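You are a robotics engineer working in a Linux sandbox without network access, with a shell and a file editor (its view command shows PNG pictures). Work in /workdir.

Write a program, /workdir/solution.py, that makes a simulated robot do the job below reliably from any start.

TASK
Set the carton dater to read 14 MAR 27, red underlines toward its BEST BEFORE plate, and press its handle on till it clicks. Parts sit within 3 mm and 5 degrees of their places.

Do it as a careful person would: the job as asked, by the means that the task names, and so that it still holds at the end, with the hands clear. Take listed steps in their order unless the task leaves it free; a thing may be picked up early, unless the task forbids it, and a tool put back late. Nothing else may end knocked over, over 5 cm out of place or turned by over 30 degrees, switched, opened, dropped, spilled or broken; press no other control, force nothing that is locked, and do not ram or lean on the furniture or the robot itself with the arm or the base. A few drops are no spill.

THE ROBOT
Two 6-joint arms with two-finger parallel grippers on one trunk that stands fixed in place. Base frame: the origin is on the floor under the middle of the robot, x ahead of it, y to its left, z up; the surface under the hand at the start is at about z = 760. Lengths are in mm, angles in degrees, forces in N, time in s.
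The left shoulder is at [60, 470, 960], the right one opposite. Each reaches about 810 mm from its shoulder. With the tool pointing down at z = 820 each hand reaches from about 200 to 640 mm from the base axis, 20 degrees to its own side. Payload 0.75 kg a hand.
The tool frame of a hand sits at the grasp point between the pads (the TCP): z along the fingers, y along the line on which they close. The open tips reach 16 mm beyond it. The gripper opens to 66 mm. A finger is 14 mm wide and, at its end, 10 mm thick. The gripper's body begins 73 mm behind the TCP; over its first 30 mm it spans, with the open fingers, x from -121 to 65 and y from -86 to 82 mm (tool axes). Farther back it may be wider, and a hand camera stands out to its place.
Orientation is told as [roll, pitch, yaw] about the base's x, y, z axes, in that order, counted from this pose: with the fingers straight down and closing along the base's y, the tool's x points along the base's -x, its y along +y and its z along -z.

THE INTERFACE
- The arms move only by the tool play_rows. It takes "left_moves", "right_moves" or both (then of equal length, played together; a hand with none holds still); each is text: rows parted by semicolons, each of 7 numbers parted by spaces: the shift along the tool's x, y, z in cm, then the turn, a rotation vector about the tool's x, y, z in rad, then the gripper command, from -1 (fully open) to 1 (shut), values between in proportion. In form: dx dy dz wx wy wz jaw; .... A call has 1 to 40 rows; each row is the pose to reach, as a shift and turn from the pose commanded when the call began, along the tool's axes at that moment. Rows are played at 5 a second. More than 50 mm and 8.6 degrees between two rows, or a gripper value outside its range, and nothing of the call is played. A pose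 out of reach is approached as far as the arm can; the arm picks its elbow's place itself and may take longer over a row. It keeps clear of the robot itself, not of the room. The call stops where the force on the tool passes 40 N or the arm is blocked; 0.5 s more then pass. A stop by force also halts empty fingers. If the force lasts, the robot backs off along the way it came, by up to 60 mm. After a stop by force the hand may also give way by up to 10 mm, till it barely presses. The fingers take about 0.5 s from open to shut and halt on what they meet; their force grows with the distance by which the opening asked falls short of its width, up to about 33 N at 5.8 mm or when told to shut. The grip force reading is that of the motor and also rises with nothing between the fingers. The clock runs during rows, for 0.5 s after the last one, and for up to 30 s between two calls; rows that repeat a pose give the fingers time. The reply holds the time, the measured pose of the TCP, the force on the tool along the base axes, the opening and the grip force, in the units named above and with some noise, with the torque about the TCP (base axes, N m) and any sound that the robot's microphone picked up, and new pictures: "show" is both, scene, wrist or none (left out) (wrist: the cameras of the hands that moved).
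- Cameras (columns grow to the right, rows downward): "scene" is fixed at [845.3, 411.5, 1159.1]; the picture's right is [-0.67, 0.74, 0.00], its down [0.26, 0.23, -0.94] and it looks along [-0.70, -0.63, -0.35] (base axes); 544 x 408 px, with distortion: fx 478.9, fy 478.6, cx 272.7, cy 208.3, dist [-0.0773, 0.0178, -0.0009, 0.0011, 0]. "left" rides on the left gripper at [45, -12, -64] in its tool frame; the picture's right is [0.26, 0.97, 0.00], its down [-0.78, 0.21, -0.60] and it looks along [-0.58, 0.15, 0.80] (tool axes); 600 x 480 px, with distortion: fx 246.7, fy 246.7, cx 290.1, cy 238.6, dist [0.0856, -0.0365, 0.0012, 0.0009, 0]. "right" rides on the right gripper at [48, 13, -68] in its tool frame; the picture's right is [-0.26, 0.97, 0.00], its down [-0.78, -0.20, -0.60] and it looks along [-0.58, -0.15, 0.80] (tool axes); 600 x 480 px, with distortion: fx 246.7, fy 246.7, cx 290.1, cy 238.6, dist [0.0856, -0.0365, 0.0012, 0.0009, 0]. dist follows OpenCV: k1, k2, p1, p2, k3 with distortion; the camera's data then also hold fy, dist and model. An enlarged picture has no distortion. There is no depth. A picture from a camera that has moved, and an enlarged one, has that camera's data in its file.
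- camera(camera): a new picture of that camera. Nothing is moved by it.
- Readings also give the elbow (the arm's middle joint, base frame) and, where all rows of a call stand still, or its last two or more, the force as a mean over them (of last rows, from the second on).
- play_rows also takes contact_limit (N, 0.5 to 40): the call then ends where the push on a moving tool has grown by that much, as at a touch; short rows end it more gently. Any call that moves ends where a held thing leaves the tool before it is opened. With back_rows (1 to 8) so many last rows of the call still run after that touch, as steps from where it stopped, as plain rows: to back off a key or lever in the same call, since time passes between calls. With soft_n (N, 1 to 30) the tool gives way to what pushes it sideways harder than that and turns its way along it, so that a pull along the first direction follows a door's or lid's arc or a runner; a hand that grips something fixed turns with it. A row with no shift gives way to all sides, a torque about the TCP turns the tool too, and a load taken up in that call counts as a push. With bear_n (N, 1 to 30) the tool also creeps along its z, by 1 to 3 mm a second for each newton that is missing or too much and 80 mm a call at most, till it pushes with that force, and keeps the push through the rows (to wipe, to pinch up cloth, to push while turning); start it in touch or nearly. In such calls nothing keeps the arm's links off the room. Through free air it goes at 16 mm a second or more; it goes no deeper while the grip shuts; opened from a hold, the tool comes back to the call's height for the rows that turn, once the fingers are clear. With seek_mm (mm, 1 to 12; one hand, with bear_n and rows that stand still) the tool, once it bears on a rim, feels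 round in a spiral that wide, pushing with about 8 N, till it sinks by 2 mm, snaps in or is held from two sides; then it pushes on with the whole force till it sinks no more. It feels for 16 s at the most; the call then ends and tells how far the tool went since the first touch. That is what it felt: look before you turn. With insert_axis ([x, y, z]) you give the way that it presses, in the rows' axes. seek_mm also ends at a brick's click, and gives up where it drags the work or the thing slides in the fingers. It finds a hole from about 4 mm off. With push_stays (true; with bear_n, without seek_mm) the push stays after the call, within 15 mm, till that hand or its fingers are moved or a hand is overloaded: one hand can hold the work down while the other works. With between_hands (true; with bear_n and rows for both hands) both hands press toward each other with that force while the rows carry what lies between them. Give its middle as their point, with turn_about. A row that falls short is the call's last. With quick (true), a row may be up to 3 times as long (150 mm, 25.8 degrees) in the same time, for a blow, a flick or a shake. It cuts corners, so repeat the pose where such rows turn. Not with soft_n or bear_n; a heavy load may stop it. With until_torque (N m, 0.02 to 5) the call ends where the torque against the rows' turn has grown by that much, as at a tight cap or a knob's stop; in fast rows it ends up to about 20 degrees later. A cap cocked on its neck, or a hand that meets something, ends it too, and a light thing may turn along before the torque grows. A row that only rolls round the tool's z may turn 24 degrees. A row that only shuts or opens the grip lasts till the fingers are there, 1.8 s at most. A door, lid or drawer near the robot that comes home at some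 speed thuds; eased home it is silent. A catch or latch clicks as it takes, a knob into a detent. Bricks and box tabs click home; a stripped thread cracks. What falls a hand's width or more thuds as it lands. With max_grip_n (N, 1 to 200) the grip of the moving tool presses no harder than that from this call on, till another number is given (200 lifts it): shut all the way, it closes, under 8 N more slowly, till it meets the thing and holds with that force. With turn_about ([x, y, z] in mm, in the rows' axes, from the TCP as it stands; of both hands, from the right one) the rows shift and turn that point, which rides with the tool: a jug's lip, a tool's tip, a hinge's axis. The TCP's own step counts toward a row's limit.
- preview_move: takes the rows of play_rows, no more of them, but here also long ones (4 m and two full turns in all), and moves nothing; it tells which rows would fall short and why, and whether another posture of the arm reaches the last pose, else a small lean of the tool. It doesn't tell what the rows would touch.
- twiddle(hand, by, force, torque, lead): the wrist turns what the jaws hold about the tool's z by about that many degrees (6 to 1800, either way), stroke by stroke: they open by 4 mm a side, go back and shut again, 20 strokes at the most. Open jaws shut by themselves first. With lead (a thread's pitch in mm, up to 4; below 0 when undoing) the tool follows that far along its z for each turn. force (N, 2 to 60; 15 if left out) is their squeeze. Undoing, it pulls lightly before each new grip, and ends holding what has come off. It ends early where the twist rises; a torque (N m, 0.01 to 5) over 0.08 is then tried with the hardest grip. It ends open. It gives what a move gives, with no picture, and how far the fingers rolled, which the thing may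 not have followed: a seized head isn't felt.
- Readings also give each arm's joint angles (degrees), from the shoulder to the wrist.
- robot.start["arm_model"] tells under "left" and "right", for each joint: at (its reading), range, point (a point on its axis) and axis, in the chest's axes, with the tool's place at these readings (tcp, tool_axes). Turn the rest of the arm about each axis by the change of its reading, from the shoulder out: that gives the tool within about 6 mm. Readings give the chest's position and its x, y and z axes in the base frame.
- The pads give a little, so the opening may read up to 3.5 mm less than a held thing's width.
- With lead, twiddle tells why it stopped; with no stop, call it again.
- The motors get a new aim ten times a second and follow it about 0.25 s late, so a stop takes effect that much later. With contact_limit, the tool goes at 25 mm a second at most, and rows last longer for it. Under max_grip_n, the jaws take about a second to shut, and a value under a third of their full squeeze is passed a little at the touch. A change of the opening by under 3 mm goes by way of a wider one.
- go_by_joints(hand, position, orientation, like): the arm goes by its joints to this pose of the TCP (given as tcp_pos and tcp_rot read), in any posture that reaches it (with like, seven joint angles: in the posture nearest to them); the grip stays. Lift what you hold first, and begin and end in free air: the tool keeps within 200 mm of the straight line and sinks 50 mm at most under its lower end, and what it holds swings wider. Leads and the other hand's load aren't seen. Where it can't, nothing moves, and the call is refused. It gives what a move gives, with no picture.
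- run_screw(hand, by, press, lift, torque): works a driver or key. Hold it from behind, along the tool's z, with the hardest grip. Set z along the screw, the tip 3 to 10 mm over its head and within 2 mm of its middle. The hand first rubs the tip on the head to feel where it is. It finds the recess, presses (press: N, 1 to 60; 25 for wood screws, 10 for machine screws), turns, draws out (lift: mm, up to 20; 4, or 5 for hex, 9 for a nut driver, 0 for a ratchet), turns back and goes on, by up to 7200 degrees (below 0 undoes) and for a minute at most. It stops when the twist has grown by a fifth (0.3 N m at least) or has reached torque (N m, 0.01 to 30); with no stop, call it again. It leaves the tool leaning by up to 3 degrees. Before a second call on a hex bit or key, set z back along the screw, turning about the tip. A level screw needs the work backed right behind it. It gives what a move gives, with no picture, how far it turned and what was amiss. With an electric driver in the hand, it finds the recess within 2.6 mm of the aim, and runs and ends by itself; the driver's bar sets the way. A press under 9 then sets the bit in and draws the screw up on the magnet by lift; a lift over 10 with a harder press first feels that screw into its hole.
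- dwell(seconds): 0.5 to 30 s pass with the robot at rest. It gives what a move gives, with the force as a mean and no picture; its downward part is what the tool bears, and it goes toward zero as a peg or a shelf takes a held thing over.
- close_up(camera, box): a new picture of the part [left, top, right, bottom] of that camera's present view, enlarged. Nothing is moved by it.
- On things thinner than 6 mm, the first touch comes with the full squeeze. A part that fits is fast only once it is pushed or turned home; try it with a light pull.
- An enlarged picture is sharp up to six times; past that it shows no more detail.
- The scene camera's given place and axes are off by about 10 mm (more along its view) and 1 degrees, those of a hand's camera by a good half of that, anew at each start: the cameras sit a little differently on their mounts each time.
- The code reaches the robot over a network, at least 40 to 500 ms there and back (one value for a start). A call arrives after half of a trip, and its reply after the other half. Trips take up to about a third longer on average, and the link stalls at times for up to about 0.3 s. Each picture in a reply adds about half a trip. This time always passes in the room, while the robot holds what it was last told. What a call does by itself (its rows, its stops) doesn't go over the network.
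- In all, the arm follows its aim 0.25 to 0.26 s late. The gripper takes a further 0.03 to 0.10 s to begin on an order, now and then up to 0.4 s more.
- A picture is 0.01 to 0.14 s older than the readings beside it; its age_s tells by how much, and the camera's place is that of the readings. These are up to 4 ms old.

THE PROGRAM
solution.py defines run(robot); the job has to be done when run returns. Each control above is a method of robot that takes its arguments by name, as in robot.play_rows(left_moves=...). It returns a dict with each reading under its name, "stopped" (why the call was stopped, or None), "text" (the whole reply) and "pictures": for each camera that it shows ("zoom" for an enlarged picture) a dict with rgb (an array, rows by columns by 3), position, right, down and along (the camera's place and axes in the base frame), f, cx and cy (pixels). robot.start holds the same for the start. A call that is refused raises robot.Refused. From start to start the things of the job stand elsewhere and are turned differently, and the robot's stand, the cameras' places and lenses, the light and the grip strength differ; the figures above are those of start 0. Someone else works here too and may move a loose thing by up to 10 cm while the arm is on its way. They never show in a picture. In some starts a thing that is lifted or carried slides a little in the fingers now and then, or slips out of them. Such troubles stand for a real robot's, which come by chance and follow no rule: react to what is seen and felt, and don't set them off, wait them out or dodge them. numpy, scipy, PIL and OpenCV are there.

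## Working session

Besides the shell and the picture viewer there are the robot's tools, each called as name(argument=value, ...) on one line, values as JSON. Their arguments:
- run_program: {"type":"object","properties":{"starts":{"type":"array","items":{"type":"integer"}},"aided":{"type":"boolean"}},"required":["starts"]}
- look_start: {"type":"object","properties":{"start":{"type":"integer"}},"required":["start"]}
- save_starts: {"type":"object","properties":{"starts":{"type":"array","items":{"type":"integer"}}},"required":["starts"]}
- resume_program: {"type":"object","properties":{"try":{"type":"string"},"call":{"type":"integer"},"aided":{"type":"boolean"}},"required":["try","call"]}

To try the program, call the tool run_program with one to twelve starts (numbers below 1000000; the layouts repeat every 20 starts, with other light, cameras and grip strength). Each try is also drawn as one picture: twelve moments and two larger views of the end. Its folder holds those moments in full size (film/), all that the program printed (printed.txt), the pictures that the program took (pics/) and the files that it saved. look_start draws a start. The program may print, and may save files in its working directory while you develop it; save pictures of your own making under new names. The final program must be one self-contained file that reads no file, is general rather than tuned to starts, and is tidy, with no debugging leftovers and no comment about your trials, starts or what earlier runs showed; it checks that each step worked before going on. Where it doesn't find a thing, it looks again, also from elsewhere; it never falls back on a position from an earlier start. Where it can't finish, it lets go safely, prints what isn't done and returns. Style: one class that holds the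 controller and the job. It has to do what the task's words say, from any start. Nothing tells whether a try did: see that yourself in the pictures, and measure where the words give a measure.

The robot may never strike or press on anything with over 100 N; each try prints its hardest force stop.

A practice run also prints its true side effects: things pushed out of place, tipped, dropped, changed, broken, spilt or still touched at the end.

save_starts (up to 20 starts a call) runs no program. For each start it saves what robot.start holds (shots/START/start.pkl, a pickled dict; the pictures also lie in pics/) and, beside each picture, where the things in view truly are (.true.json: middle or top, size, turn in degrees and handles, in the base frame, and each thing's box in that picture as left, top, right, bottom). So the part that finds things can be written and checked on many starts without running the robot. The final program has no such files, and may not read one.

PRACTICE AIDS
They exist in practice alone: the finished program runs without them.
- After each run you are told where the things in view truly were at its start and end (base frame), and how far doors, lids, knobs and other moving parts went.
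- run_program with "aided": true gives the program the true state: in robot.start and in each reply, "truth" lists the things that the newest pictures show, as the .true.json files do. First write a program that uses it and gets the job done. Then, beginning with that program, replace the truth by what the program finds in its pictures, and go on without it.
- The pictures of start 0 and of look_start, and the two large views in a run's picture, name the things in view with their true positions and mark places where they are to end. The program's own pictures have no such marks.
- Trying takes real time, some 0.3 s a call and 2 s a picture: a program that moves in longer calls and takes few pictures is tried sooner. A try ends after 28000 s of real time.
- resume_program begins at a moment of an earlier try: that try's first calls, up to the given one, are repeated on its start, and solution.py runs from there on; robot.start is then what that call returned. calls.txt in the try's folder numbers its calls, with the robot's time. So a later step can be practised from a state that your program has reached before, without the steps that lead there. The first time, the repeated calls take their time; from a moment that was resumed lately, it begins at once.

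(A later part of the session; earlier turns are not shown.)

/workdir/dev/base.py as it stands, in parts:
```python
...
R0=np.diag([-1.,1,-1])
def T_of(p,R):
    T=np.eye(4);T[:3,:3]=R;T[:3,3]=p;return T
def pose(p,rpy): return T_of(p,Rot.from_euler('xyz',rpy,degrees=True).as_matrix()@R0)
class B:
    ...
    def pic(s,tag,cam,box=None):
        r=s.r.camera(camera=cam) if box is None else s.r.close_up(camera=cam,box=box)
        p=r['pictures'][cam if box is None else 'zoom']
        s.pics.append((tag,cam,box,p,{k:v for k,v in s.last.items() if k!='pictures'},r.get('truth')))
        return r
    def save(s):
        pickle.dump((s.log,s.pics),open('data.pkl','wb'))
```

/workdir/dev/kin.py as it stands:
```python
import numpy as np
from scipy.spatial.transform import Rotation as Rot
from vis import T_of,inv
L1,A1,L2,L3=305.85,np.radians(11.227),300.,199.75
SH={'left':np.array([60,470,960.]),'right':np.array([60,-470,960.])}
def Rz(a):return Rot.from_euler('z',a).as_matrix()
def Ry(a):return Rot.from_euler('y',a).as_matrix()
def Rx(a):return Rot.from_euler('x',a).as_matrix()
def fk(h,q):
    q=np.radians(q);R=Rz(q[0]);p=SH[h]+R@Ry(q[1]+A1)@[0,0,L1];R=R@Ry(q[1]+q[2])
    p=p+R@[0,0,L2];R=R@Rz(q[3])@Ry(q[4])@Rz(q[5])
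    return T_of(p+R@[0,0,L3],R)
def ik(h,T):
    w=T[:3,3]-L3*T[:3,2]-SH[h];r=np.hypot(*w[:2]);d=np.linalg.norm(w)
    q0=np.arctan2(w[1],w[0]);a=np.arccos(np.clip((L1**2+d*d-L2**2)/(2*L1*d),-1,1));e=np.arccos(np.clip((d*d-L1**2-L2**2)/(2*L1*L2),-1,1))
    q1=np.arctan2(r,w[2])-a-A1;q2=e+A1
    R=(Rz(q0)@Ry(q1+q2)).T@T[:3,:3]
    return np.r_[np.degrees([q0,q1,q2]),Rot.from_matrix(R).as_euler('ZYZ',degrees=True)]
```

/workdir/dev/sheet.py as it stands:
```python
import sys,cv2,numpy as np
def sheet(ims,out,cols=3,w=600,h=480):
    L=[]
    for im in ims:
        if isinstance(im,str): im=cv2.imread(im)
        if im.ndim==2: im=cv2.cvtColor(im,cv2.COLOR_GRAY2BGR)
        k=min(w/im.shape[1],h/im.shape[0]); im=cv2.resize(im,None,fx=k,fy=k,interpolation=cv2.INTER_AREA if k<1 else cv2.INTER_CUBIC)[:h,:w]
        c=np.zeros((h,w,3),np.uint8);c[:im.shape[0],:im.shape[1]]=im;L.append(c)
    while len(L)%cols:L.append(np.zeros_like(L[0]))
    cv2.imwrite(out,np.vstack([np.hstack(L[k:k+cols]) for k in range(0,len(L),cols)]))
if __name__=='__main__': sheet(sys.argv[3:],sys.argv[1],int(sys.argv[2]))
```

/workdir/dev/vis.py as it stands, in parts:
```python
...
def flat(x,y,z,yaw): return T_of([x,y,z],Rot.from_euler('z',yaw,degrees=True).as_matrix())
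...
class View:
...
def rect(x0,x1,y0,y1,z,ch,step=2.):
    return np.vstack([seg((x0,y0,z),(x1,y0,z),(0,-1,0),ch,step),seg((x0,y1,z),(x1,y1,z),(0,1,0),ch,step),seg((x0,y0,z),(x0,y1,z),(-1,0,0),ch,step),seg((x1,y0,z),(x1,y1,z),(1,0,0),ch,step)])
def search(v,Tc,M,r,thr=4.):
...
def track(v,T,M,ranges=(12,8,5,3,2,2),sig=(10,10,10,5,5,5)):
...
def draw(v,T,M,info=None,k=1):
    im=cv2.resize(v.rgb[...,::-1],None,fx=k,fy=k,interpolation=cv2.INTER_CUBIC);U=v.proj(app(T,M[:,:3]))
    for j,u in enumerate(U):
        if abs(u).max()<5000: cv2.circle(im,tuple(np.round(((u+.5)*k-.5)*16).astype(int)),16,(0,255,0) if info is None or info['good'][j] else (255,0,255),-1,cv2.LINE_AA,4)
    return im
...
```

```bash
cd /workdir/dev; ls ../runs/007_start4/ ../runs/007_start4/pics | head -80; cat t10.py; cat ../solution.py | tail -40
```

```text
../runs/007_start4/:
calls.txt
data.pkl
film
film.png
pics
printed.txt
solution.py

../runs/007_start4/pics:
000_left.json
000_left.png
000_right.json
000_right.png
000_scene.json
000_scene.png
003_left.json
003_left.png
004_zoom.json
004_zoom.png
007_zoom.json
007_zoom.png
009_zoom.json
009_zoom.png
011_zoom.json
011_zoom.png
013_zoom.json
013_zoom.png
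016_zoom.json
016_zoom.png
018_zoom.json
018_zoom.png
020_zoom.json
020_zoom.png
022_zoom.json
022_zoom.png
025_zoom.json
025_zoom.png
027_zoom.json
027_zoom.png
031_zoom.json
031_zoom.png
035_zoom.json
035_zoom.png
037_zoom.json
037_zoom.png
039_zoom.json
039_zoom.png
041_zoom.json
041_zoom.png
044_zoom.json
044_zoom.png
046_zoom.json
046_zoom.png
049_zoom.json
049_zoom.png
053_zoom.json
053_zoom.png
055_zoom.json
055_zoom.png
import pickle;from vis import *;from sheet import sheet
np.set_printoptions(precision=2,suppress=True,linewidth=200)
log,pics=pickle.load(open('../runs/007_start4/data.pkl','rb'));tops=pickle.load(open('tops.pkl','rb'))
NL=tuple(-np.array(LUM))
M=np.vstack([rect(-9.8,9.8,-12.8,12.8,-.15,NL,1),rect(-7.2,7.2,-10.28,-8.72,0,(0,1,0),.4)[:,:]])
names={'digit seven block':'7','digit one block':'1','march block':'MAR','digit two block':'2','digit four block':'4','may block':'MAY','digit three block':'3','digit nine block':'9'}
G={};L=[]
for p in pics[2:10]:
    v=View(p[3]);T=tops[p[0]][0]
    T=T_of(T[:3,3],Rot.from_rotvec([1.55,.8,-69.15],degrees=True).as_matrix());T[2,3]=799.3
    T[:3,3]=v.back(v.proj(tops[p[0]][0][:3,3]),799.3)[0]
    T,i=track(v,T,M,(6,4,3,2,2),sig=(10,10,10,.02,.02,1));print(vec(T),i['good'].mean())
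    X,Y=np.meshgrid((np.arange(760)-379.5)/40,-(np.arange(840)-479.5)/40);U=v.proj(app(T,np.stack([X,Y,0*X],-1))).astype(np.float32)
    g=cv2.remap(v.im[...,0],U[...,0],U[...,1],cv2.INTER_CUBIC);bg=cv2.GaussianBlur(cv2.dilate(cv2.GaussianBlur(g,(0,0),6),np.ones((171,171))),(0,0),40)
    m=(g<(bg*.93+30)/2).astype(np.uint8);m[:20]=0;m[:,:15]=0;m[:,-15:]=0;m[815:]=0
    cs=[c for c in cv2.findContours(m,cv2.RETR_LIST,1)[0] if cv2.contourArea(c)>500];P=[]
    for c in cs:
        a=cv2.approxPolyDP(c,4.5,True)[:,0]
        # straighten each side on the contour, then intersect neighbours
        c=c[:,0];idx=[int(np.nonzero((c==q).all(1))[0][0]) for q in a];ln=[]
        for k in range(len(a)):
            s=np.roll(c,-idx[k],0)[:(idx[(k+1)%len(a)]-idx[k])%len(c)+1];n=len(s);s=s[n//6:n-n//6].astype(np.float32)
            vx,vy,x,y=cv2.fitLine(s,cv2.DIST_L2,0,.01,.01).ravel();ln.append(np.cross([x,y,1],[x+vx,y+vy,1]))
        Q=[]
        for k in range(len(a)):
            q=np.cross(ln[k-1],ln[k]);q=q[:2]/q[2];Q.append(q if np.linalg.norm(q-a[k])<8 else a[k])
        Q=np.array(Q,float);P.append(np.round(np.c_[(Q[:,0]-379.5)/4,-(Q[:,1]-479.5)/4]).astype(int))
    G[names[p[0]]]=' | '.join(' '.join('%d,%d'%tuple(q) for q in a) for a in P)
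    im=cv2.cvtColor(g.clip(0,255).astype(np.uint8),cv2.COLOR_GRAY2BGR);cv2.polylines(im,[np.int32(a*[4,-4]+[379.5,479.5]) for a in P],True,(0,255,0),2);L.append(im)
    print([int(cv2.contourArea(a.astype(np.float32),True)) for a in P])
for k in sorted(G):print(repr(k),':',repr(G[k]))
pickle.dump(G,open('glyphs.pkl','wb'));sheet(L,'a.png',4,380,420)
def fk(h,q):
    q=np.radians(q);R=Rz(q[0]);p=SH[h]+R@Ry(q[1]+A1)@[0,0,L1];R=R@Ry(q[1]+q[2])
    p=p+R@[0,0,L2];R=R@Rz(q[3])@Ry(q[4])@Rz(q[5])
    return T_of(p+R@[0,0,L3],R)
def ik(h,T):
    w=T[:3,3]-L3*T[:3,2]-SH[h];r=np.hypot(*w[:2]);d=np.linalg.norm(w)
    q0=np.arctan2(w[1],w[0]);a=np.arccos(np.clip((L1**2+d*d-L2**2)/(2*L1*d),-1,1));e=np.arccos(np.clip((d*d-L1**2-L2**2)/(2*L1*L2),-1,1))
    q1=np.arctan2(r,w[2])-a-A1;q2=e+A1
    R=(Rz(q0)@Ry(q1+q2)).T@T[:3,:3]
    return np.r_[np.degrees([q0,q1,q2]),Rot.from_matrix(R).as_euler('ZYZ',degrees=True)]
def run(robot):
    b=B(robot);T={t['name']:t for t in robot.start['truth']}
    def sync(h,P,rpy):
        r=robot.go_by_joints(hand=h,position=list(map(float,P)),orientation=list(map(float,rpy)));b.last=r;b.cmd[h]=pose(P,rpy)
    def zoom(tag,h,P,half):
        s=1 if h=='right' else -1
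        C=b.read(h)@T_of([44,13*s,-67],np.array([[-.26*s,.966,0],[-.773,-.207*s,-.6],[-.58,-.155*s,.8]]).T)
        p=np.linalg.inv(C)@np.r_[P,1];u=p[:2]/p[2]*246.7+[290,238.6];r=max(50,half*246.7/p[2])
        u=np.clip(u,[r,r*.8],[600-r,480-r*.8])
        b.pic(tag,h,[int(u[0]-r),int(u[1]-r*.8),int(u[0]+r),int(u[1]+r*.8)])
    sync('right',[330,-420,1000],[0,0,0])
    c=T['type case'];yaw=c['yaw']
    sync('left',c['centre'][:2]+[930],[0,0,yaw]);b.pic('case','left');zoom('case','left',c['centre'],120)
    for n,t in T.items():
        if 'block' in n:
            b.go('left',pose(t['centre'][:2]+[840],[0,0,yaw]),hold=1);zoom(n,'left',t['centre'][:2]+[792],38)
    t=T['digit seven block']
    for dy in(90,180):
        b.go('left',pose(t['centre'][:2]+[850],[0,0,yaw+dy]),hold=1);zoom('side','left',t['centre'][:2]+[785],38)
    a=np.radians(yaw)
    b.go('left',pose(t['centre'][:2]+[860],[0,0,yaw]))
    b.go('left',pose(t['centre'][:2]+[860],[0,0,yaw])@T_of([50,0,0],Ry(-.5)),hold=1);zoom('side','left',t['centre'][:2]+[785],38)
    b.go('left',pose([330,300,1000],[0,0,0]))
    t=T['dater handle'];y=t['yaw']
    for dy,off,z in((0,0,900),(0,40,880),(0,0,850),(45,60,900),(90,40,900),(90,110,880),(-90,60,900)):
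        b.go('right',pose(t['centre'][:2]+[z],[0,0,y+dy])@T_of([off,0,0],np.eye(3)),hold=1);zoom('handle','right',t['centre'][:2]+[795],105)
    b.go('right',pose([380,-150,950],[0,0,90]))
    b.go('left',pose([380,50,900],[0,0,0]),hold=1);zoom('finger','right',[380,50,910],70)
    b.go('left',pose([380,50,900],[0,0,90]),hold=1,jaw=.2);zoom('finger','right',[380,50,910],70)
    b.save()
```

View /workdir/start0/pics/000_left.png

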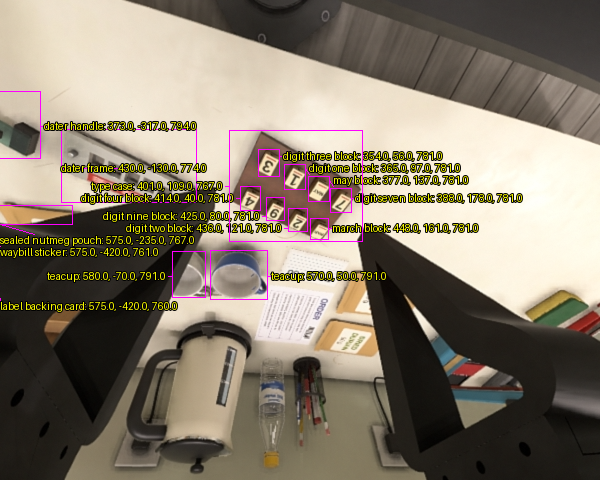

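```bash
cd /workdir/dev; python - <<'E'
import pickle,cv2
from sheet import sheet
log,pics=pickle.load(open('../runs/007_start4/data.pkl','rb'))
sheet([pics[i][3]['rgb'][...,::-1].copy() for i in (13,14,16,17,18,19)],'a.png',3)
sheet([pics[i][3]['rgb'][...,::-1].copy() for i in (1,4,10,11,12,21)],'b.png',3)
E
```

```text
(no output)
```

View /workdir/dev/a.png

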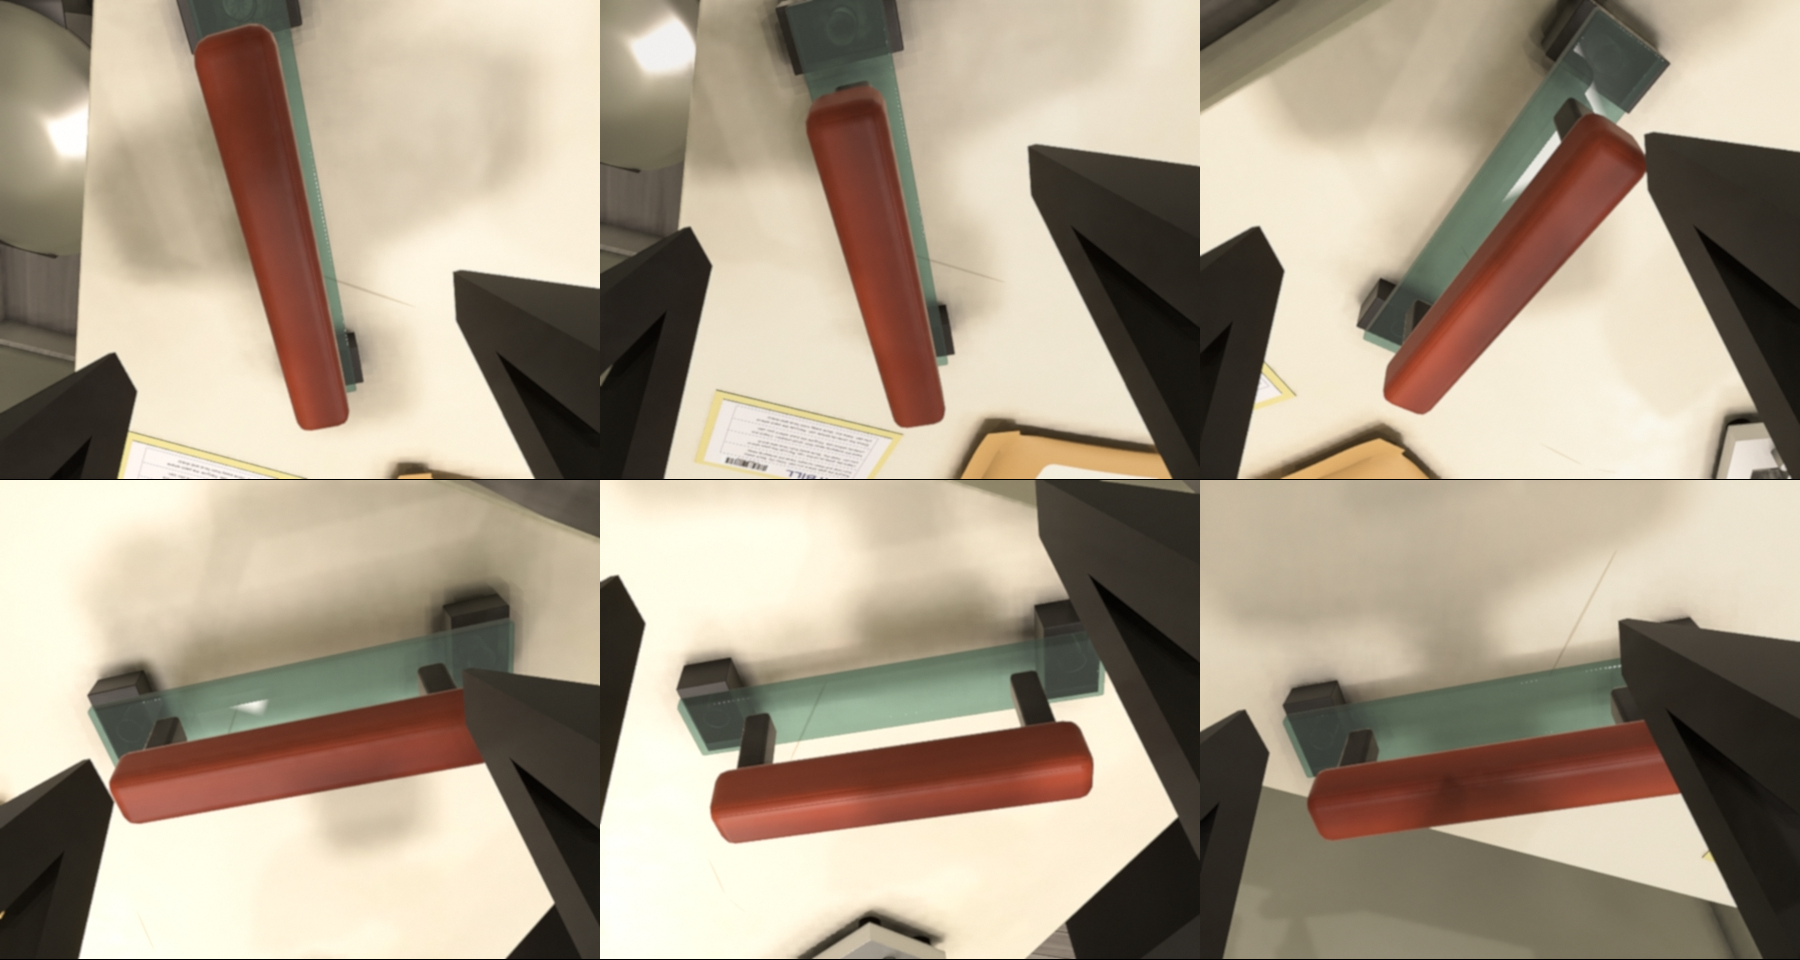

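View /workdir/dev/b.png

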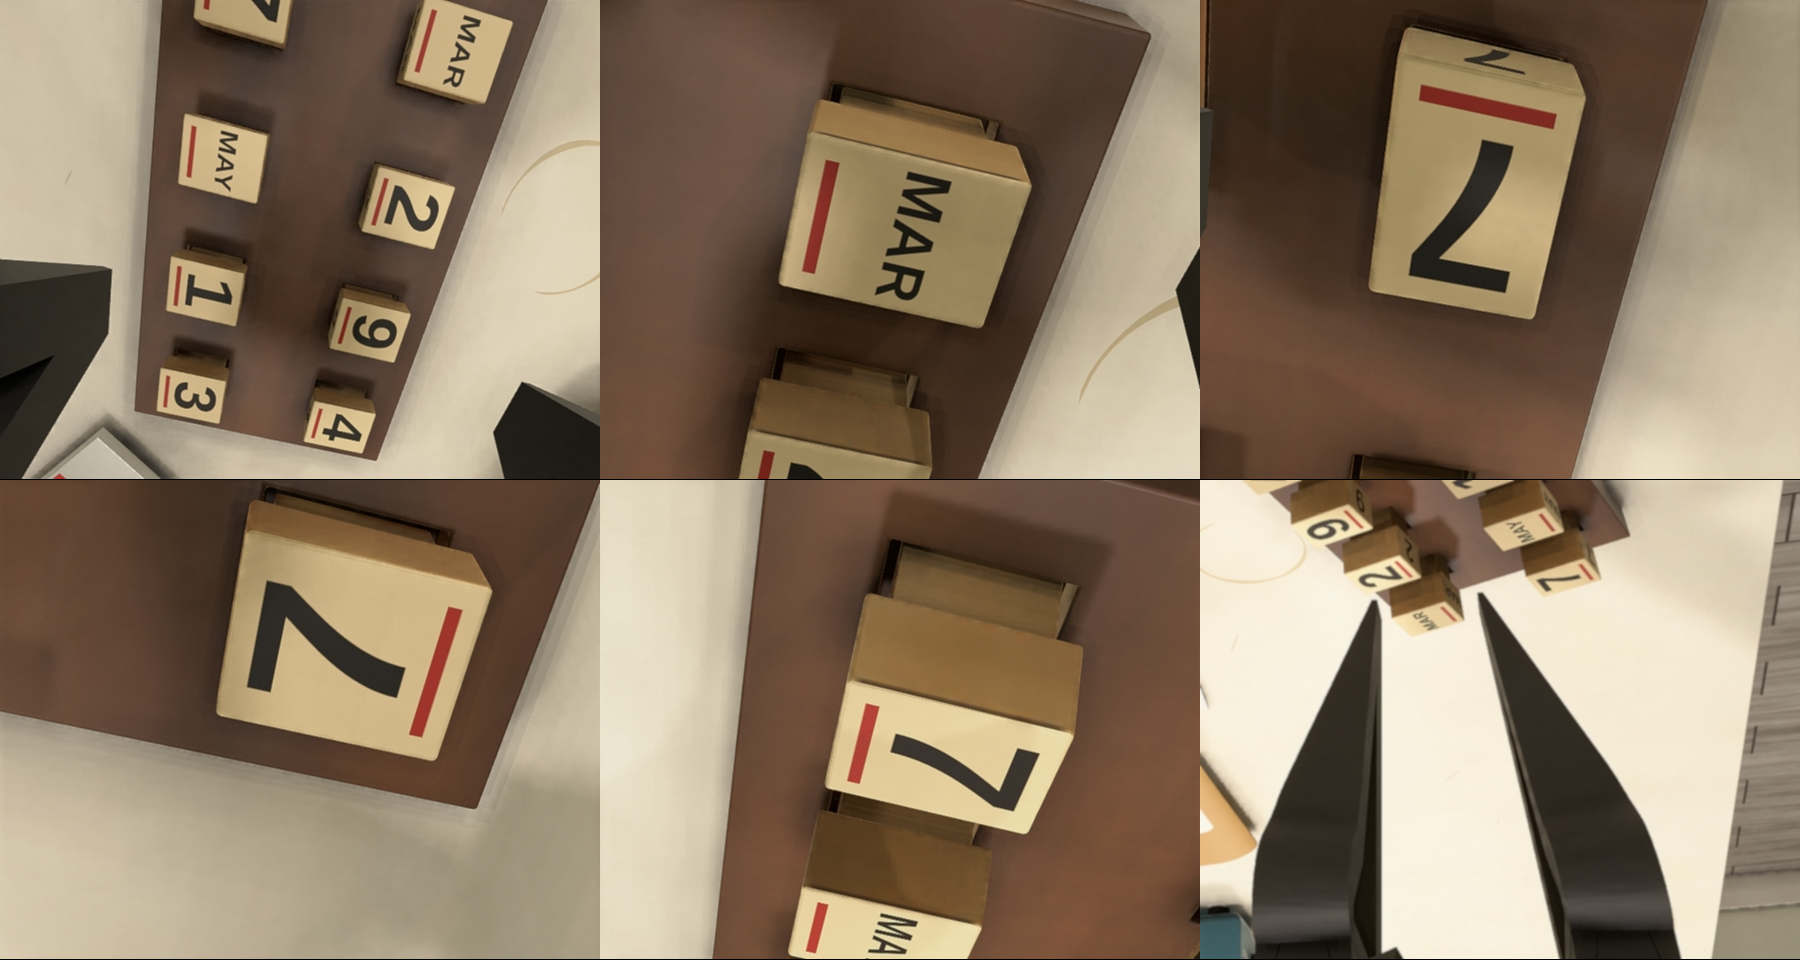

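```bash
cd /workdir/dev; python - <<'E'
import pickle,cv2
from sheet import sheet
log,pics=pickle.load(open('../runs/003_start0/data.pkl','rb'))
for i,p in enumerate(pics): print(i,p[0],p[1],p[2],p[4][p[1]+'_tcp_pos'] if p[1]!='scene' else '',p[4][p[1]+'_tcp_rot'] if p[1]!='scene' else '')
l2,p2=pickle.load(open('../runs/004_start0/data.pkl','rb'))
sheet([p[3]['rgb'][...,::-1].copy() for p in pics if 'frame' in p[0]][:5]+[p2[10][3]['rgb'][...,::-1].copy()],'a.png',3)
print({k:v for k,v in p2[10][3].items() if k!='rgb'})
print(l2[3][1])
E
```

```text
0 scene scene [140, 255, 240, 345]  
1 scene scene [100, 205, 200, 290]  
2 scene scene [290, 330, 380, 400]  
3 frame right None [428.1, -132.9, 901.3] [0.4, 0.6, 71.5]
4 frame right [150, 0, 450, 240] [428.1, -132.9, 901.3] [0.4, 0.6, 71.5]
5 frame right None [428.6, -132.2, 901.7] [-0.5, 0.4, -17.8]
6 frame right [120, 0, 460, 270] [428.6, -132.2, 901.7] [-0.5, 0.4, -17.8]
7 frame right None [430.4, -129.7, 835.4] [0.0, 0.1, -17.8]
8 frame right None [430.1, -129.9, 834.1] [0.1, -0.1, 72.0]
9 handle right None [371.3, -316.2, 915.1] [1.1, 1.3, 63.0]
10 handle right None [371.7, -316.4, 915.1] [-1.0, 1.1, -26.7]
11 case left None [400.5, 107.9, 908.5] [0.3, -0.2, -106.0]
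12 case left None [433.5, 122.1, 835.6] [-0.4, 0.1, -105.9]
{'position': array([ 407.2, -171.7,  909.1]), 'right': array([-0.8407,  0.5413,  0.0027]), 'down': array([0.4371, 0.6761, 0.5932]), 'along': array([ 0.3193,  0.4999, -0.8051]), 'f': 507.1, 'cx': 242.7, 'cy': 472.8, 'age_s': 0.02}
{'stopped': None, 'text': "clock: 9.7\nleft_tcp_pos: [285.3, 51.3, 1054.2]\nleft_tcp_rot: [0.6, 0.4, -0.1]\nleft_wrist_force: [0.1, -2.7, 0.3]\nleft_mean force: [0.65, -1.52, 1.06]\nleft_torque: [0.06, 0.0, -0.01]\nleft_grip_width: 65.9\nleft_grip_force: 0.1\nleft_joint angles: [61.7, 25.2, 0.0, 55.6, 0.1, 99.9, 61.6]\nleft_elbow: [145.7, 311.0, 1206.5]\nright_tcp_pos: [380.2, -300.5, 994.3]\nright_tcp_rot: [-0.6, 1.5, 0.0]\nright_wrist_force: [1.5, 2.1, 0.1]\nright_mean force: [2.52, 1.45, 0.22]\nright_torque: [0.0, 0.03, 0.0]\nright_grip_width: 26.1\nright_grip_force: 0.0\nright_joint angles: [27.8, 2.9, 0.0, 99.1, 0.2, 79.6, 27.8]\nright_elbow: [124.1, -433.5, 1255.6]\nright joints allow a turn about the tool's z of: [140.0, -200.0]\nchest position: [-0.1, 0.0, 960.0]\nchest axes: [[1.0, 0.0, 0.0], [0.0, 1.0, 0.0], [0.0, 0.0, 1.0]]", 'clock': 9.7, 'left_tcp_pos': [285.3, 51.3, 1054.2], 'left_tcp_rot': [0.6, 0.4, -0.1], 'left_wrist_force': [0.1, -2.7, 0.3], 'left_mean force': [0.65, -1.52, 1.06], 'left_torque': [0.06, 0.0, -0.01], 'left_grip_width': 65.9, 'left_grip_force': 0.1, 'left_joint angles': [61.7, 25.2, 0.0, 55.6, 0.1, 99.9, 61.6], 'left_elbow': [145.7, 311.0, 1206.5], 'right_tcp_pos': [380.2, -300.5, 994.3], 'right_tcp_rot': [-0.6, 1.5, 0.0], 'right_wrist_force': [1.5, 2.1, 0.1], 'right_mean force': [2.52, 1.45, 0.22], 'right_torque': [0.0, 0.03, 0.0], 'right_grip_width': 26.1, 'right_grip_force': 0.0, 'right_joint angles': [27.8, 2.9, 0.0, 99.1, 0.2, 79.6, 27.8], 'right_elbow':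 [124.1, -433.5, 1255.6], "right joints allow a turn about the tool's z of": [140.0, -200.0], 'chest position': [-0.1, 0.0, 960.0], 'chest axes': [[1.0, 0.0, 0.0], [0.0, 1.0, 0.0], [0.0, 0.0, 1.0]]}
```

View /workdir/dev/a.png

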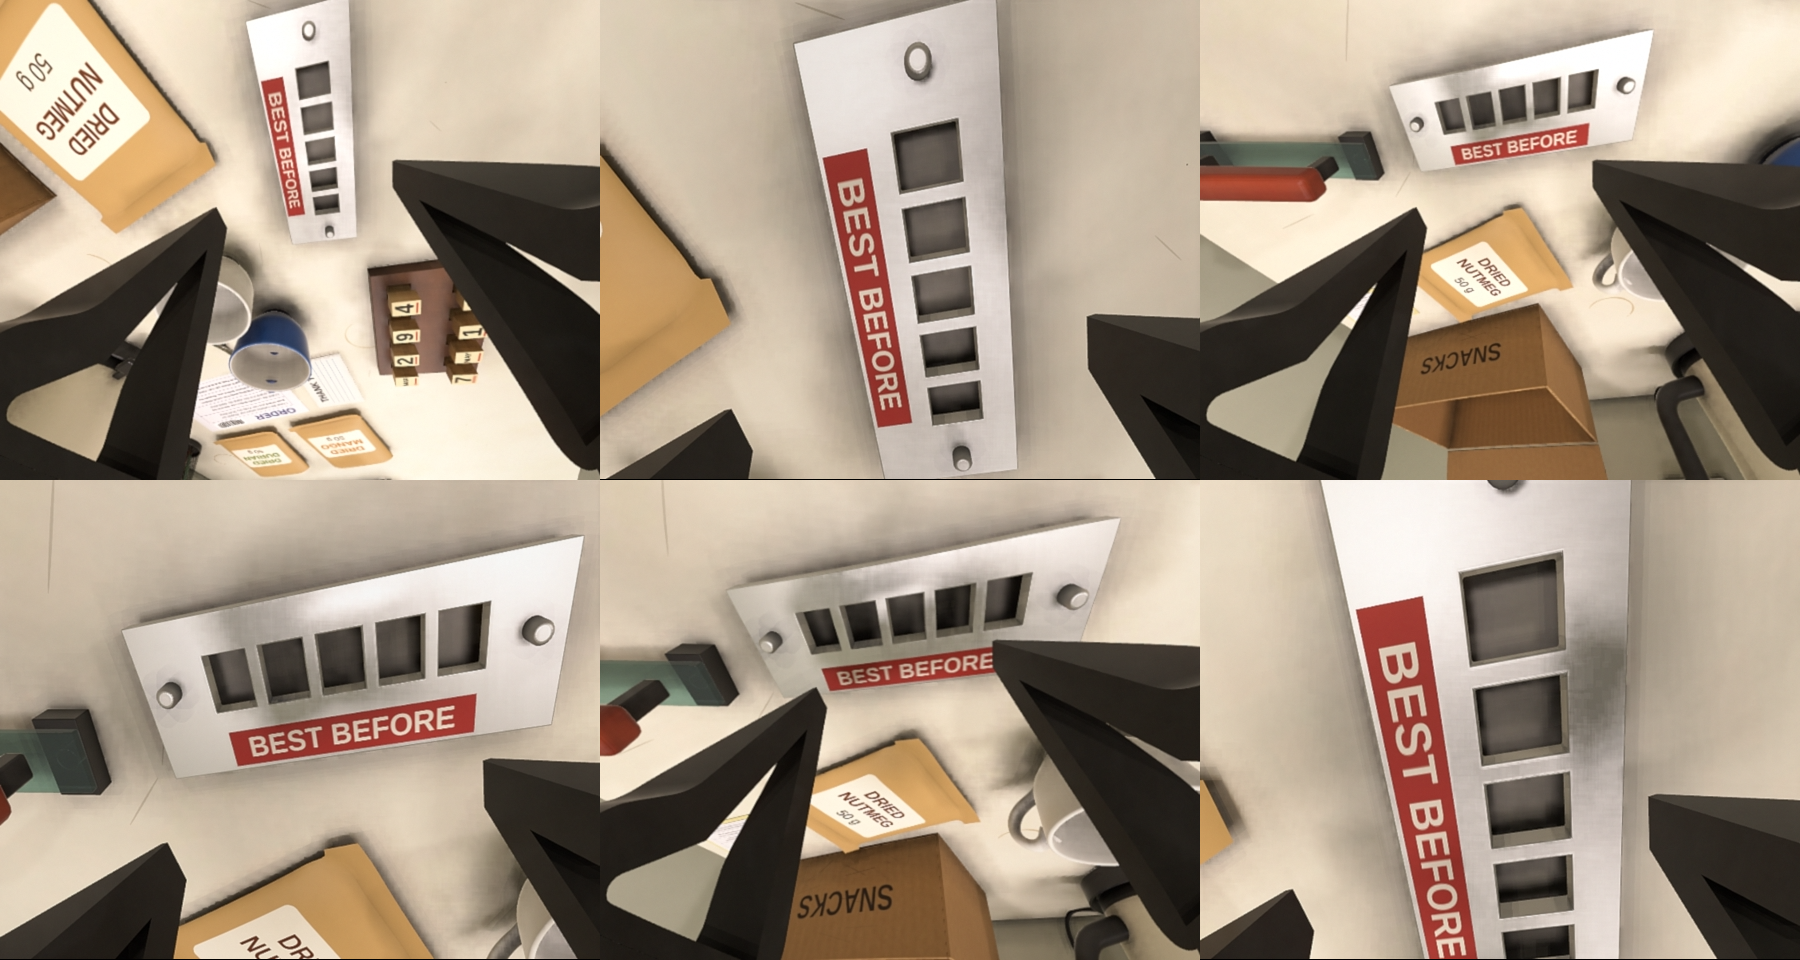

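```bash
cd /workdir; (cat dev/base.py; sed -n '4,$p' dev/kin.py; cat <<'E'
def run(robot):
    b=B(robot);T={t['name']:t for t in robot.start['truth']}
    tr=pickle.dumps(T);rng=np.random.default_rng(1)
    def sync(h,P):
        rpy=Rot.from_matrix(P[:3,:3]@R0).as_euler('xyz',degrees=True)
        r=robot.go_by_joints(hand=h,position=list(map(float,P[:3,3])),orientation=list(map(float,rpy)));b.last=r;b.cmd[h]=P
    for h,o in(('right','left'),('left','right')):
        s=1 if o=='left' else -1
        sync(o,pose([330,420*s,1020],[0,0,0]))
        n=0
        for name,cnt in (('dater frame',20),('type case',6)) if h=='right' else (('type case',20),('dater frame',6)):
            c=np.array(T[name]['centre']);L=[]
            for it in range(4000):
                yaw=rng.uniform(-180,180);tilt=rng.choice([0,0,rng.uniform(-20,30)]);roll=rng.choice([0,0,rng.uniform(-20,20)])
                P=pose(c,[0,0,yaw])@T_of([0,0,0],Ry(-np.radians(tilt))@Rx(np.radians(roll)));d=rng.uniform(90,260)
                P=P@T_of([rng.uniform(-.2,.55)*d,rng.uniform(-.3,.3)*d,-d],np.eye(3))
                q=ik(h,P);w=np.linalg.norm(P[:3,3]-L3*P[:3,2]-SH[h])
                if w>580 or abs(q[5])>160 or abs(q[3])>60 or not 20<q[4]<120 or P[2,3]<870 or P[0,3]<230 or P[0,3]>(480 if P[2,3]<980 else 540): continue
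                L.append((q[5],P))
                if len(L)==cnt:break
            for _,P in sorted(L,key=lambda a:a[0]):
                try: sync(h,P)
                except robot.Refused as e: print(e);continue
                b.last=robot.dwell(seconds=.5);b.pic(name,h)
    b.log.append(T);b.save()
E
) > solution.py
```

```text
(no output)
```

run_program(starts=[0,1], aided=true)

```text
start 0: the program ran to its end; ended at 166 s after 158 calls; force stops 0; side effects: none; picture: runs/008_start0/film.png
truly, at the start (base frame, mm): dater frame middle [430.0, -130.0, 774.0], turned 72.0 degrees; digit seven block middle [388.0, 178.0, 781.0], turned -106.0 degrees; digit one block middle [365.0, 97.0, 781.0], turned -106.0 degrees; march block middle [448.0, 161.0, 781.0], turned -106.0 degrees; digit two block middle [436.0, 121.0, 781.0], turned -106.0 degrees; digit four block middle [414.0, 40.0, 781.0], turned -106.0 degrees; dater handle middle [373.0, -317.0, 794.0], turned -117.0 degrees; digit three block middle [354.0, 56.0, 781.0], turned -106.0 degrees; may block middle [377.0, 137.0, 781.0], turned -106.0 degrees; digit nine block middle [425.0, 80.0, 781.0], turned -106.0 degrees; type case middle [401.0, 109.0, 767.0], turned -106.0 degrees; sealed nutmeg pouch middle [575.0, -235.0, 767.0]; waybill sticker middle [575.0, -420.0, 761.0], turned -94.0 degrees; label backing card middle [575.0, -420.0, 760.0], turned -94.0 degrees; teacup middle [570.0, 50.0, 791.0], turned 60.0 degrees; teacup middle [580.0, -70.0, 791.0], turned -70.0 degrees
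truly, at the end (base frame, mm): dater frame middle [430.0, -130.0, 774.0], turned 72.0 degrees; digit seven block middle [388.0, 178.0, 781.0], turned -106.0 degrees; digit one block middle [365.0, 97.0, 781.0], turned -106.0 degrees; march block middle [448.0, 161.0, 781.0], turned -106.0 degrees; digit two block middle [436.0, 121.0, 781.0], turned -106.0 degrees; digit four block middle [414.0, 40.0, 781.0], turned -106.0 degrees; dater handle middle [373.0, -317.0, 794.0], turned -117.0 degrees; digit three block middle [354.0, 56.0, 781.0], turned -106.0 degrees; digit nine block middle [425.0, 80.0, 781.0], turned -106.0 degrees; type case middle [401.0, 109.0, 767.0], turned -106.0 degrees; may block middle [377.0, 137.0, 781.0], turned -106.0 degrees; teacup middle [570.0, 50.0, 791.0], turned 60.0 degrees; teacup middle [580.0, -70.0, 791.0], turned -70.0 degrees; thank-you card middle [560.0, 190.0, 761.0], turned -95.0 degrees; teaspoon middle [660.0, 20.0, 767.0], turned -85.0 degrees; sealed nutmeg pouch middle [575.0, -235.0, 767.0]
truly, parts that move: sealer timer dial turns from 0 (shut) to 180 (open) degrees: 0 at the start, 0 to 0 on the way, 0 at the end; kettle switch turns from 0 (shut) to 14 (open) degrees: 0 at the start, 0 to 0 on the way, 0 at the end

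start 1: the program ran to its end; ended at 191 s after 158 calls; force stops 0; side effects: none; picture: runs/008_start1/film.png
truly, at the start (base frame, mm): dater frame middle [372.0, -107.0, 774.0], turned 32.0 degrees; digit seven block middle [299.0, 180.0, 781.0], turned -89.0 degrees; digit one block middle [301.0, 96.0, 781.0], turned -89.0 degrees; march block middle [361.0, 182.0, 781.0], turned -89.0 degrees; digit two block middle [362.0, 140.0, 781.0], turned -89.0 degrees; digit four block middle [363.0, 56.0, 781.0], turned -89.0 degrees; dater handle middle [387.0, -416.0, 794.0], turned -16.0 degrees; digit nine block middle [363.0, 98.0, 781.0], turned -89.0 degrees; digit three block middle [301.0, 54.0, 781.0], turned -89.0 degrees; may block middle [300.0, 138.0, 781.0], turned -89.0 degrees; type case middle [331.0, 118.0, 767.0], turned -89.0 degrees; waybill sticker middle [575.0, -420.0, 761.0], turned -94.0 degrees; label backing card middle [575.0, -420.0, 760.0], turned -94.0 degrees; teacup middle [570.0, 50.0, 791.0], turned 60.0 degrees; sealed nutmeg pouch middle [575.0, -235.0, 767.0]; thank-you card middle [560.0, 190.0, 761.0], turned -95.0 degrees
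truly, at the end (base frame, mm): dater frame middle [372.0, -107.0, 774.0], turned 32.0 degrees; digit seven block middle [299.0, 180.0, 781.0], turned -89.0 degrees; digit one block middle [301.0, 96.0, 781.0], turned -89.0 degrees; march block middle [361.0, 182.0, 781.0], turned -89.0 degrees; digit two block middle [362.0, 140.0, 781.0], turned -89.0 degrees; digit four block middle [363.0, 56.0, 781.0], turned -89.0 degrees; dater handle middle [387.0, -416.0, 794.0], turned -16.0 degrees; digit three block middle [301.0, 54.0, 781.0], turned -89.0 degrees; digit nine block middle [363.0, 98.0, 781.0], turned -89.0 degrees; type case middle [331.0, 118.0, 767.0], turned -89.0 degrees; may block middle [300.0, 138.0, 781.0], turned -89.0 degrees; teacup middle [580.0, -70.0, 791.0], turned -70.0 degrees; teacup middle [570.0, 50.0, 791.0], turned 60.0 degrees; sealed nutmeg pouch middle [575.0, -235.0, 767.0]; waybill sticker middle [575.0, -420.0, 761.0], turned -94.0 degrees; label backing card middle [575.0, -420.0, 760.0], turned -94.0 degrees
truly, parts that move: sealer timer dial turns from 0 (shut) to 180 (open) degrees: 0 at the start, 0 to 0 on the way, 0 at the end
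```

```bash
cd /workdir/dev; cat > t11.py <<'E'
import pickle;from vis import *;from sheet import sheet
import itertools
np.set_printoptions(precision=2,suppress=True,linewidth=200)
CASE=rect(-88,88,-58,58,0,LUM,3)
FR=np.vstack([FRAME,rect(-80,80,-30,30,0,(.7,0,-.7),3)])
def snap(v,T,M,span,steps,blur):
    g=cv2.GaussianBlur(v.im,(0,0),blur);gx,gy=cv2.Sobel(g,cv2.CV_32F,1,0)*blur/8,cv2.Sobel(g,cv2.CV_32F,0,1)*blur/8
    u,n,*_=search(v,inv(v.T)@T,M,2)
    C=[T@flat(x,y,z,a) for x,y,z,a in itertools.product(*[np.linspace(-s,s,k) for s,k in zip(span,steps)])]
    Cc=inv(v.T)@np.array(C);U=v.pix(np.einsum('nij,mj->nmi',Cc[:,:3,:3],M[:,:3])+Cc[:,None,:3,3]).astype(np.float32)
    s=((cv2.remap(gx,U[...,0],U[...,1],1)*n[:,:1]+cv2.remap(gy,U[...,0],U[...,1],1)*n[:,1:])*M[:,9:12]).sum(2)
    sc=np.clip(s,-5,10).mean(1);return [C[i] for i in np.argsort(-sc)[:6]]
out={}
for st in(0,1):
    log,pics=pickle.load(open(f'../runs/008_start{st}/data.pkl','rb'));TR=log[-1];L=[];R=[]
    for p in pics:
        v=View(p[3]);t=TR[p[0]]
        T0=flat(*t['centre'][:2],778 if p[0]=='dater frame' else 774,t['yaw']);M=FR if p[0]=='dater frame' else CASE
        best=None
        for T in snap(v,T0,M[::2],(45,45,15,9),(23,23,5,7),3):
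            T,i=track(v,T,M,(10,6,4,3,2,2),sig=(20,20,20,8,8,8))
            if best is None or i['good'].sum()>best[1]['good'].sum():best=T,i
        T,i=best;R.append((p[0],p[1],T0,T,i['good'].mean(),i['rms'],v.T,p[4]))
        print(st,p[1],p[0],vec(T@inv(T0))[3:],(T[:3,3]-T0[:3,3]),round(i['good'].mean(),2),round(i['rms'],2));L.append(draw(v,T,M,i))
    out[st]=R;sheet(L[::3],'ab'[st]+'.png',6,330,264)
pickle.dump(out,open('calib.pkl','wb'))
E
python t11.py
```

```text
0 right dater frame [ 4.25 -2.05 -5.14] [-0.77 10.94  7.09] 0.68 0.2
0 right dater frame [ 4.32 -1.98 -5.21] [-4.54 10.09  5.39] 0.67 0.2
0 right dater frame [ 3.82 -1.87 -6.13] [-2.06  8.64  8.66] 0.69 0.24
0 right dater frame [ 4.26 -0.21 -5.15] [-9.5   1.35 -1.4 ] 0.69 0.37
0 right dater frame [ 5.63 -1.19 -6.07] [11.11 20.67 14.51] 0.74 0.23
0 right dater frame [ 4.52 -0.61 -6.75] [12.23  5.86 12.35] 0.69 0.25
0 right dater frame [ 6.78  2.29 -5.17] [-9.06 12.79  2.09] 0.74 0.22
0 right dater frame [ 6.65  3.03 -4.48] [-9.72 21.56  3.52] 0.75 0.15
0 right dater frame [ 6.35  2.06 -4.53] [-4.91 19.27  3.84] 0.7 0.17
0 right dater frame [ 5.95  1.9  -4.78] [-7.11 14.99  0.87] 0.77 0.17
0 right dater frame [ 4.91  3.4  -4.56] [-10.93  17.29  -0.89] 0.69 0.18
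0 right dater frame [ 4.84  2.29 -5.03] [-7.78 13.35  0.51] 0.64 0.18
0 right dater frame [ 4.89  3.68 -4.  ] [-8.62 17.79 -3.05] 0.68 0.17
0 right dater frame [ 4.95  4.56 -3.78] [-8.24 21.49 -1.47] 0.73 0.17
0 right dater frame [ 4.61  4.23 -3.64] [-8.53 20.23 -3.27] 0.74 0.18
0 right dater frame [ 5.05  2.96 -4.91] [-4.12 11.46 -1.33] 0.65 0.27
0 right dater frame [ 5.29  4.28 -4.63] [-3.28 15.2  -0.68] 0.66 0.22
0 right dater frame [ 5.08  4.14 -4.97] [-6.04 11.43 -1.79] 0.73 0.19
0 right dater frame [ 5.76  9.46 -3.31] [-5.37 21.51  0.13] 0.65 0.19
0 right dater frame [ 3.49  0.97 -4.5 ] [-1.83 14.84  1.66] 0.62 0.27
0 right type case [ 5.25  2.48 -3.1 ] [-4.27  9.75 17.09] 0.91 0.19
0 right type case [ 1.8   4.58 -3.55] [ 2.   22.7  -9.16] 0.68 0.26
0 right type case [ 4.4   2.68 -4.06] [-7.04  8.68 13.21] 0.73 0.18
0 right type case [ 3.14  3.26 -4.14] [ 6.04 19.05 14.36] 0.72 0.32
0 right type case [ 2.99  2.17 -5.29] [15.76 16.92 -4.71] 0.69 0.24
0 right type case [ 3.51  3.1  -4.45] [-9.37  3.1  10.06] 0.61 0.27
0 left type case [-2.52 -0.45  1.14] [ 2.96  2.92 -8.65] 0.55 0.22
0 left type case [-2.24 -0.87  1.4 ] [ -0.54  -2.16 -10.8 ] 0.82 0.22
0 left type case [-2.37  0.03  1.24] [ 6.74 -0.43 -7.14] 0.59 0.17
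0 left type case [-3.76 -0.78  1.53] [  9.64  -1.96 -10.76] 0.77 0.23
0 left type case [-2.08 -1.13  1.85] [ 11.38   0.1  -12.33] 0.7 0.07
0 left type case [-4.45 -2.06  1.17] [ 10.   -10.52 -10.9 ] 0.79 0.27
0 left type case [-2.61 -2.18  1.3 ] [ 14.9   -9.99 -12.22] 0.98 0.2
0 left type case [-2.41 -1.76  1.84] [ 10.4  -17.85 -11.62] 0.71 0.23
0 left type case [-2.35 -1.15  1.84] [ 11.15 -18.89 -11.84] 0.85 0.22
0 left type case [-2.37 -0.93  1.9 ] [  0.66 -22.38 -12.64] 0.85 0.26
0 left type case [-2.22 -1.02  1.76] [ -5.42 -21.32 -14.29] 0.83 0.12
0 left type case [-0.25 -1.43  2.34] [  6.55 -20.78  -5.77] 0.9 0.17
0 left type case [-2.26 -1.06  1.82] [ -6.7  -21.15 -12.32] 0.91 0.13
0 left type case [-2.05 -0.52  1.54] [ -5.62 -23.35 -12.96] 0.93 0.16
0 left type case [-2.25 -0.88  1.76] [ -6.71 -21.04 -11.77] 0.92 0.17
0 left type case [-2.18 -0.63  1.74] [-10.49 -19.54 -13.62] 0.81 0.18
0 left type case [-1.98  0.33  1.78] [ -6.22 -19.13 -11.56] 0.86 0.19
0 left type case [-2.08 -0.47  1.49] [-10.86 -21.69 -14.91] 0.83 0.07
0 left type case [-1.87  1.67  1.96] [-10.84 -13.37 -10.42] 0.69 0.25
0 left type case [-2.14 -0.67  1.9 ] [-14.71  -9.55 -12.54] 0.79 0.1
0 left dater frame [-2.47 -0.    0.68] [ 13.67 -16.55  -4.54] 0.67 0.38
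0 left dater frame [-2.47  0.01  0.42] [ 13.41 -15.69  -5.1 ] 0.64 0.41
0 left dater frame [-2.66  0.08  0.25] [ 13.7  -21.74  -2.96] 0.67 0.25
0 left dater frame [-2.41 -0.82  1.4 ] [ 13.3  -22.1    1.94] 0.67 0.3
0 left dater frame [-3.02 -1.41  1.01] [ 14.21 -27.14   4.66] 0.67 0.32
0 left dater frame [-3.09 -1.78  1.01] [  9.74 -28.28   1.67] 0.64 0.29
1 right dater frame [ 1.53  1.55 -1.69] [-7.28  5.71 -5.97] 0.7 0.23
1 right dater frame [-0.73 -1.61 -2.32] [-1.63  6.85  0.14] 0.68 0.24
1 right dater frame [-1.23 -1.56 -2.32] [-1.88  6.66 -0.45] 0.67 0.23
1 right dater frame [-1.01 -1.62 -2.67] [0.69 5.71 1.53] 0.68 0.25
1 right dater frame [-0.93 -1.68 -2.37] [-3.24  3.05 -3.25] 0.7 0.28
1 right dater frame [-0.41 -1.34 -2.58] [6.3  8.25 4.6 ] 0.7 0.22
1 right dater frame [ 0.04 -0.54 -2.84] [7.03 4.66 1.12] 0.68 0.21
1 right dater frame [-0.66 -1.25 -2.44] [-1.52  5.38 -1.49] 0.74 0.25
1 right dater frame [ 1.8  -0.62 -2.38] [-0.    5.25 -3.57] 0.7 0.25
1 right dater frame [ 1.5  -1.19 -2.3 ] [ 0.13  3.85 -5.16] 0.74 0.33
1 right dater frame [ 3.65 -0.4  -1.96] [-2.14  6.69 -4.49] 0.65 0.21
1 right dater frame [ 3.4   1.88 -1.93] [-4.2   2.64 -3.  ] 0.68 0.2
1 right dater frame [ 2.82  0.43 -1.91] [-1.95  1.07 -3.8 ] 0.7 0.27
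1 right dater frame [ 3.26  1.74 -1.84] [-4.69  2.69 -2.81] 0.7 0.21
1 right dater frame [ 3.6   2.35 -1.91] [-5.27  4.02 -2.2 ] 0.73 0.2
1 right dater frame [ 3.21  2.35 -1.85] [-6.39  4.33 -3.55] 0.71 0.17
1 right dater frame [ 3.06  1.37 -2.07] [-4.34  1.19 -1.97] 0.71 0.26
1 right dater frame [ 3.59  1.62 -2.06] [-4.39  2.91 -2.06] 0.71 0.19
1 right dater frame [ 0.96  3.45 -1.28] [-6.59  8.74 -6.56] 0.67 0.2
1 right dater frame [ 3.75  1.91 -2.05] [-5.89  2.17 -3.2 ] 0.67 0.24
1 right type case [ 2.95  0.54 -1.97] [ 4.29 -2.98  6.26] 0.81 0.28
1 right type case [ 0.63  4.96 -1.73] [0.69 2.31 2.46] 0.66 0.21
1 right type case [ 2.88  2.46 -0.6 ] [ -1.69 -13.58  13.3 ] 0.59 0.28
1 right type case [ 0.27  0.22 -1.2 ] [-8.6   0.63  1.26] 0.83 0.22
1 right type case [ 3.2   1.27 -0.96] [-8.32 -1.46 -3.48] 0.64 0.33
1 right type case [ 1.71  1.17 -1.37] [-4.36  2.41  0.35] 0.53 0.09
1 left type case [-0.26 -0.17 -5.18] [11.27  3.4  -0.67] 1.0 0.09
1 left type case [-0.27 -2.84 -4.68] [ -0.55 -10.8   -3.35] 0.83 0.22
1 left type case [ 0.73 -4.04 -4.55] [-4.71 -4.85 -9.95] 0.72 0.38
1 left type case [-4.69  2.67 -4.64] [-11.37  -7.68  -0.05] 0.62 0.35
1 left type case [-4.47  1.85 -4.55] [-7.82 -4.61  0.48] 0.66 0.36
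1 left type case [-1.19  0.23 -5.  ] [-7.4  -7.77 -1.42] 0.95 0.3
1 left type case [-2.77  1.08 -4.87] [-6.26 -8.57  3.34] 0.95 0.1
1 left type case [-0.48  2.07 -5.  ] [-6.86 -4.11 -1.43] 0.98 0.12
1 left type case [-0.77  2.33 -4.78] [-15.93  -1.96   0.63] 0.86 0.08
1 left type case [-0.01  1.94 -4.58] [-11.95   0.92  -1.18] 0.79 0.1
1 left type case [-0.22  1.48 -4.6 ] [-10.5    3.99  -0.04] 0.63 0.1
1 left type case [ 0.05  2.16 -4.83] [-11.6    5.33  -0.35] 0.76 0.08
1 left type case [ 0.5   2.47 -4.72] [-15.01   3.37  -1.73] 0.94 0.19
1 left type case [ 0.44  1.64 -5.03] [-8.55  9.85 -0.93] 0.86 0.06
1 left type case [ 1.39  3.46 -5.25] [-9.26 16.82  4.45] 0.88 0.25
1 left type case [-2.3  -0.55 -4.18] [-11.58   9.39   4.63] 0.73 0.29
1 left type case [ 1.16  1.42 -4.75] [-2.76 12.04  0.48] 0.86 0.31
1 left type case [ 0.16  1.66 -4.48] [-2.21 10.62 -0.26] 0.77 0.1
1 left type case [-1.02  1.46 -4.74] [1.94 6.38 0.01] 0.55 0.27
1 left type case [-0.93  2.73 -4.92] [ 3.74 13.39  1.81] 0.98 0.34
1 left dater frame [ 0.25 -0.12 -4.99] [ -4.18 -10.29   1.44] 0.67 0.18
1 left dater frame [ 2.06  1.39 -4.54] [ -9.09  -3.9  -10.89] 0.67 0.31
1 left dater frame [ 0.89  1.22 -5.21] [-10.17  -3.08  -3.57] 0.67 0.26
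1 left dater frame [ 1.02 -0.09 -4.84] [-12.47  -2.35  -4.43] 0.67 0.32
1 left dater frame [ 2.92  2.52 -5.13] [-16.99  11.91  -8.22] 0.65 0.11
1 left dater frame [ 2.25  1.36 -5.37] [-6.4  10.34 -4.58] 0.67 0.12
```

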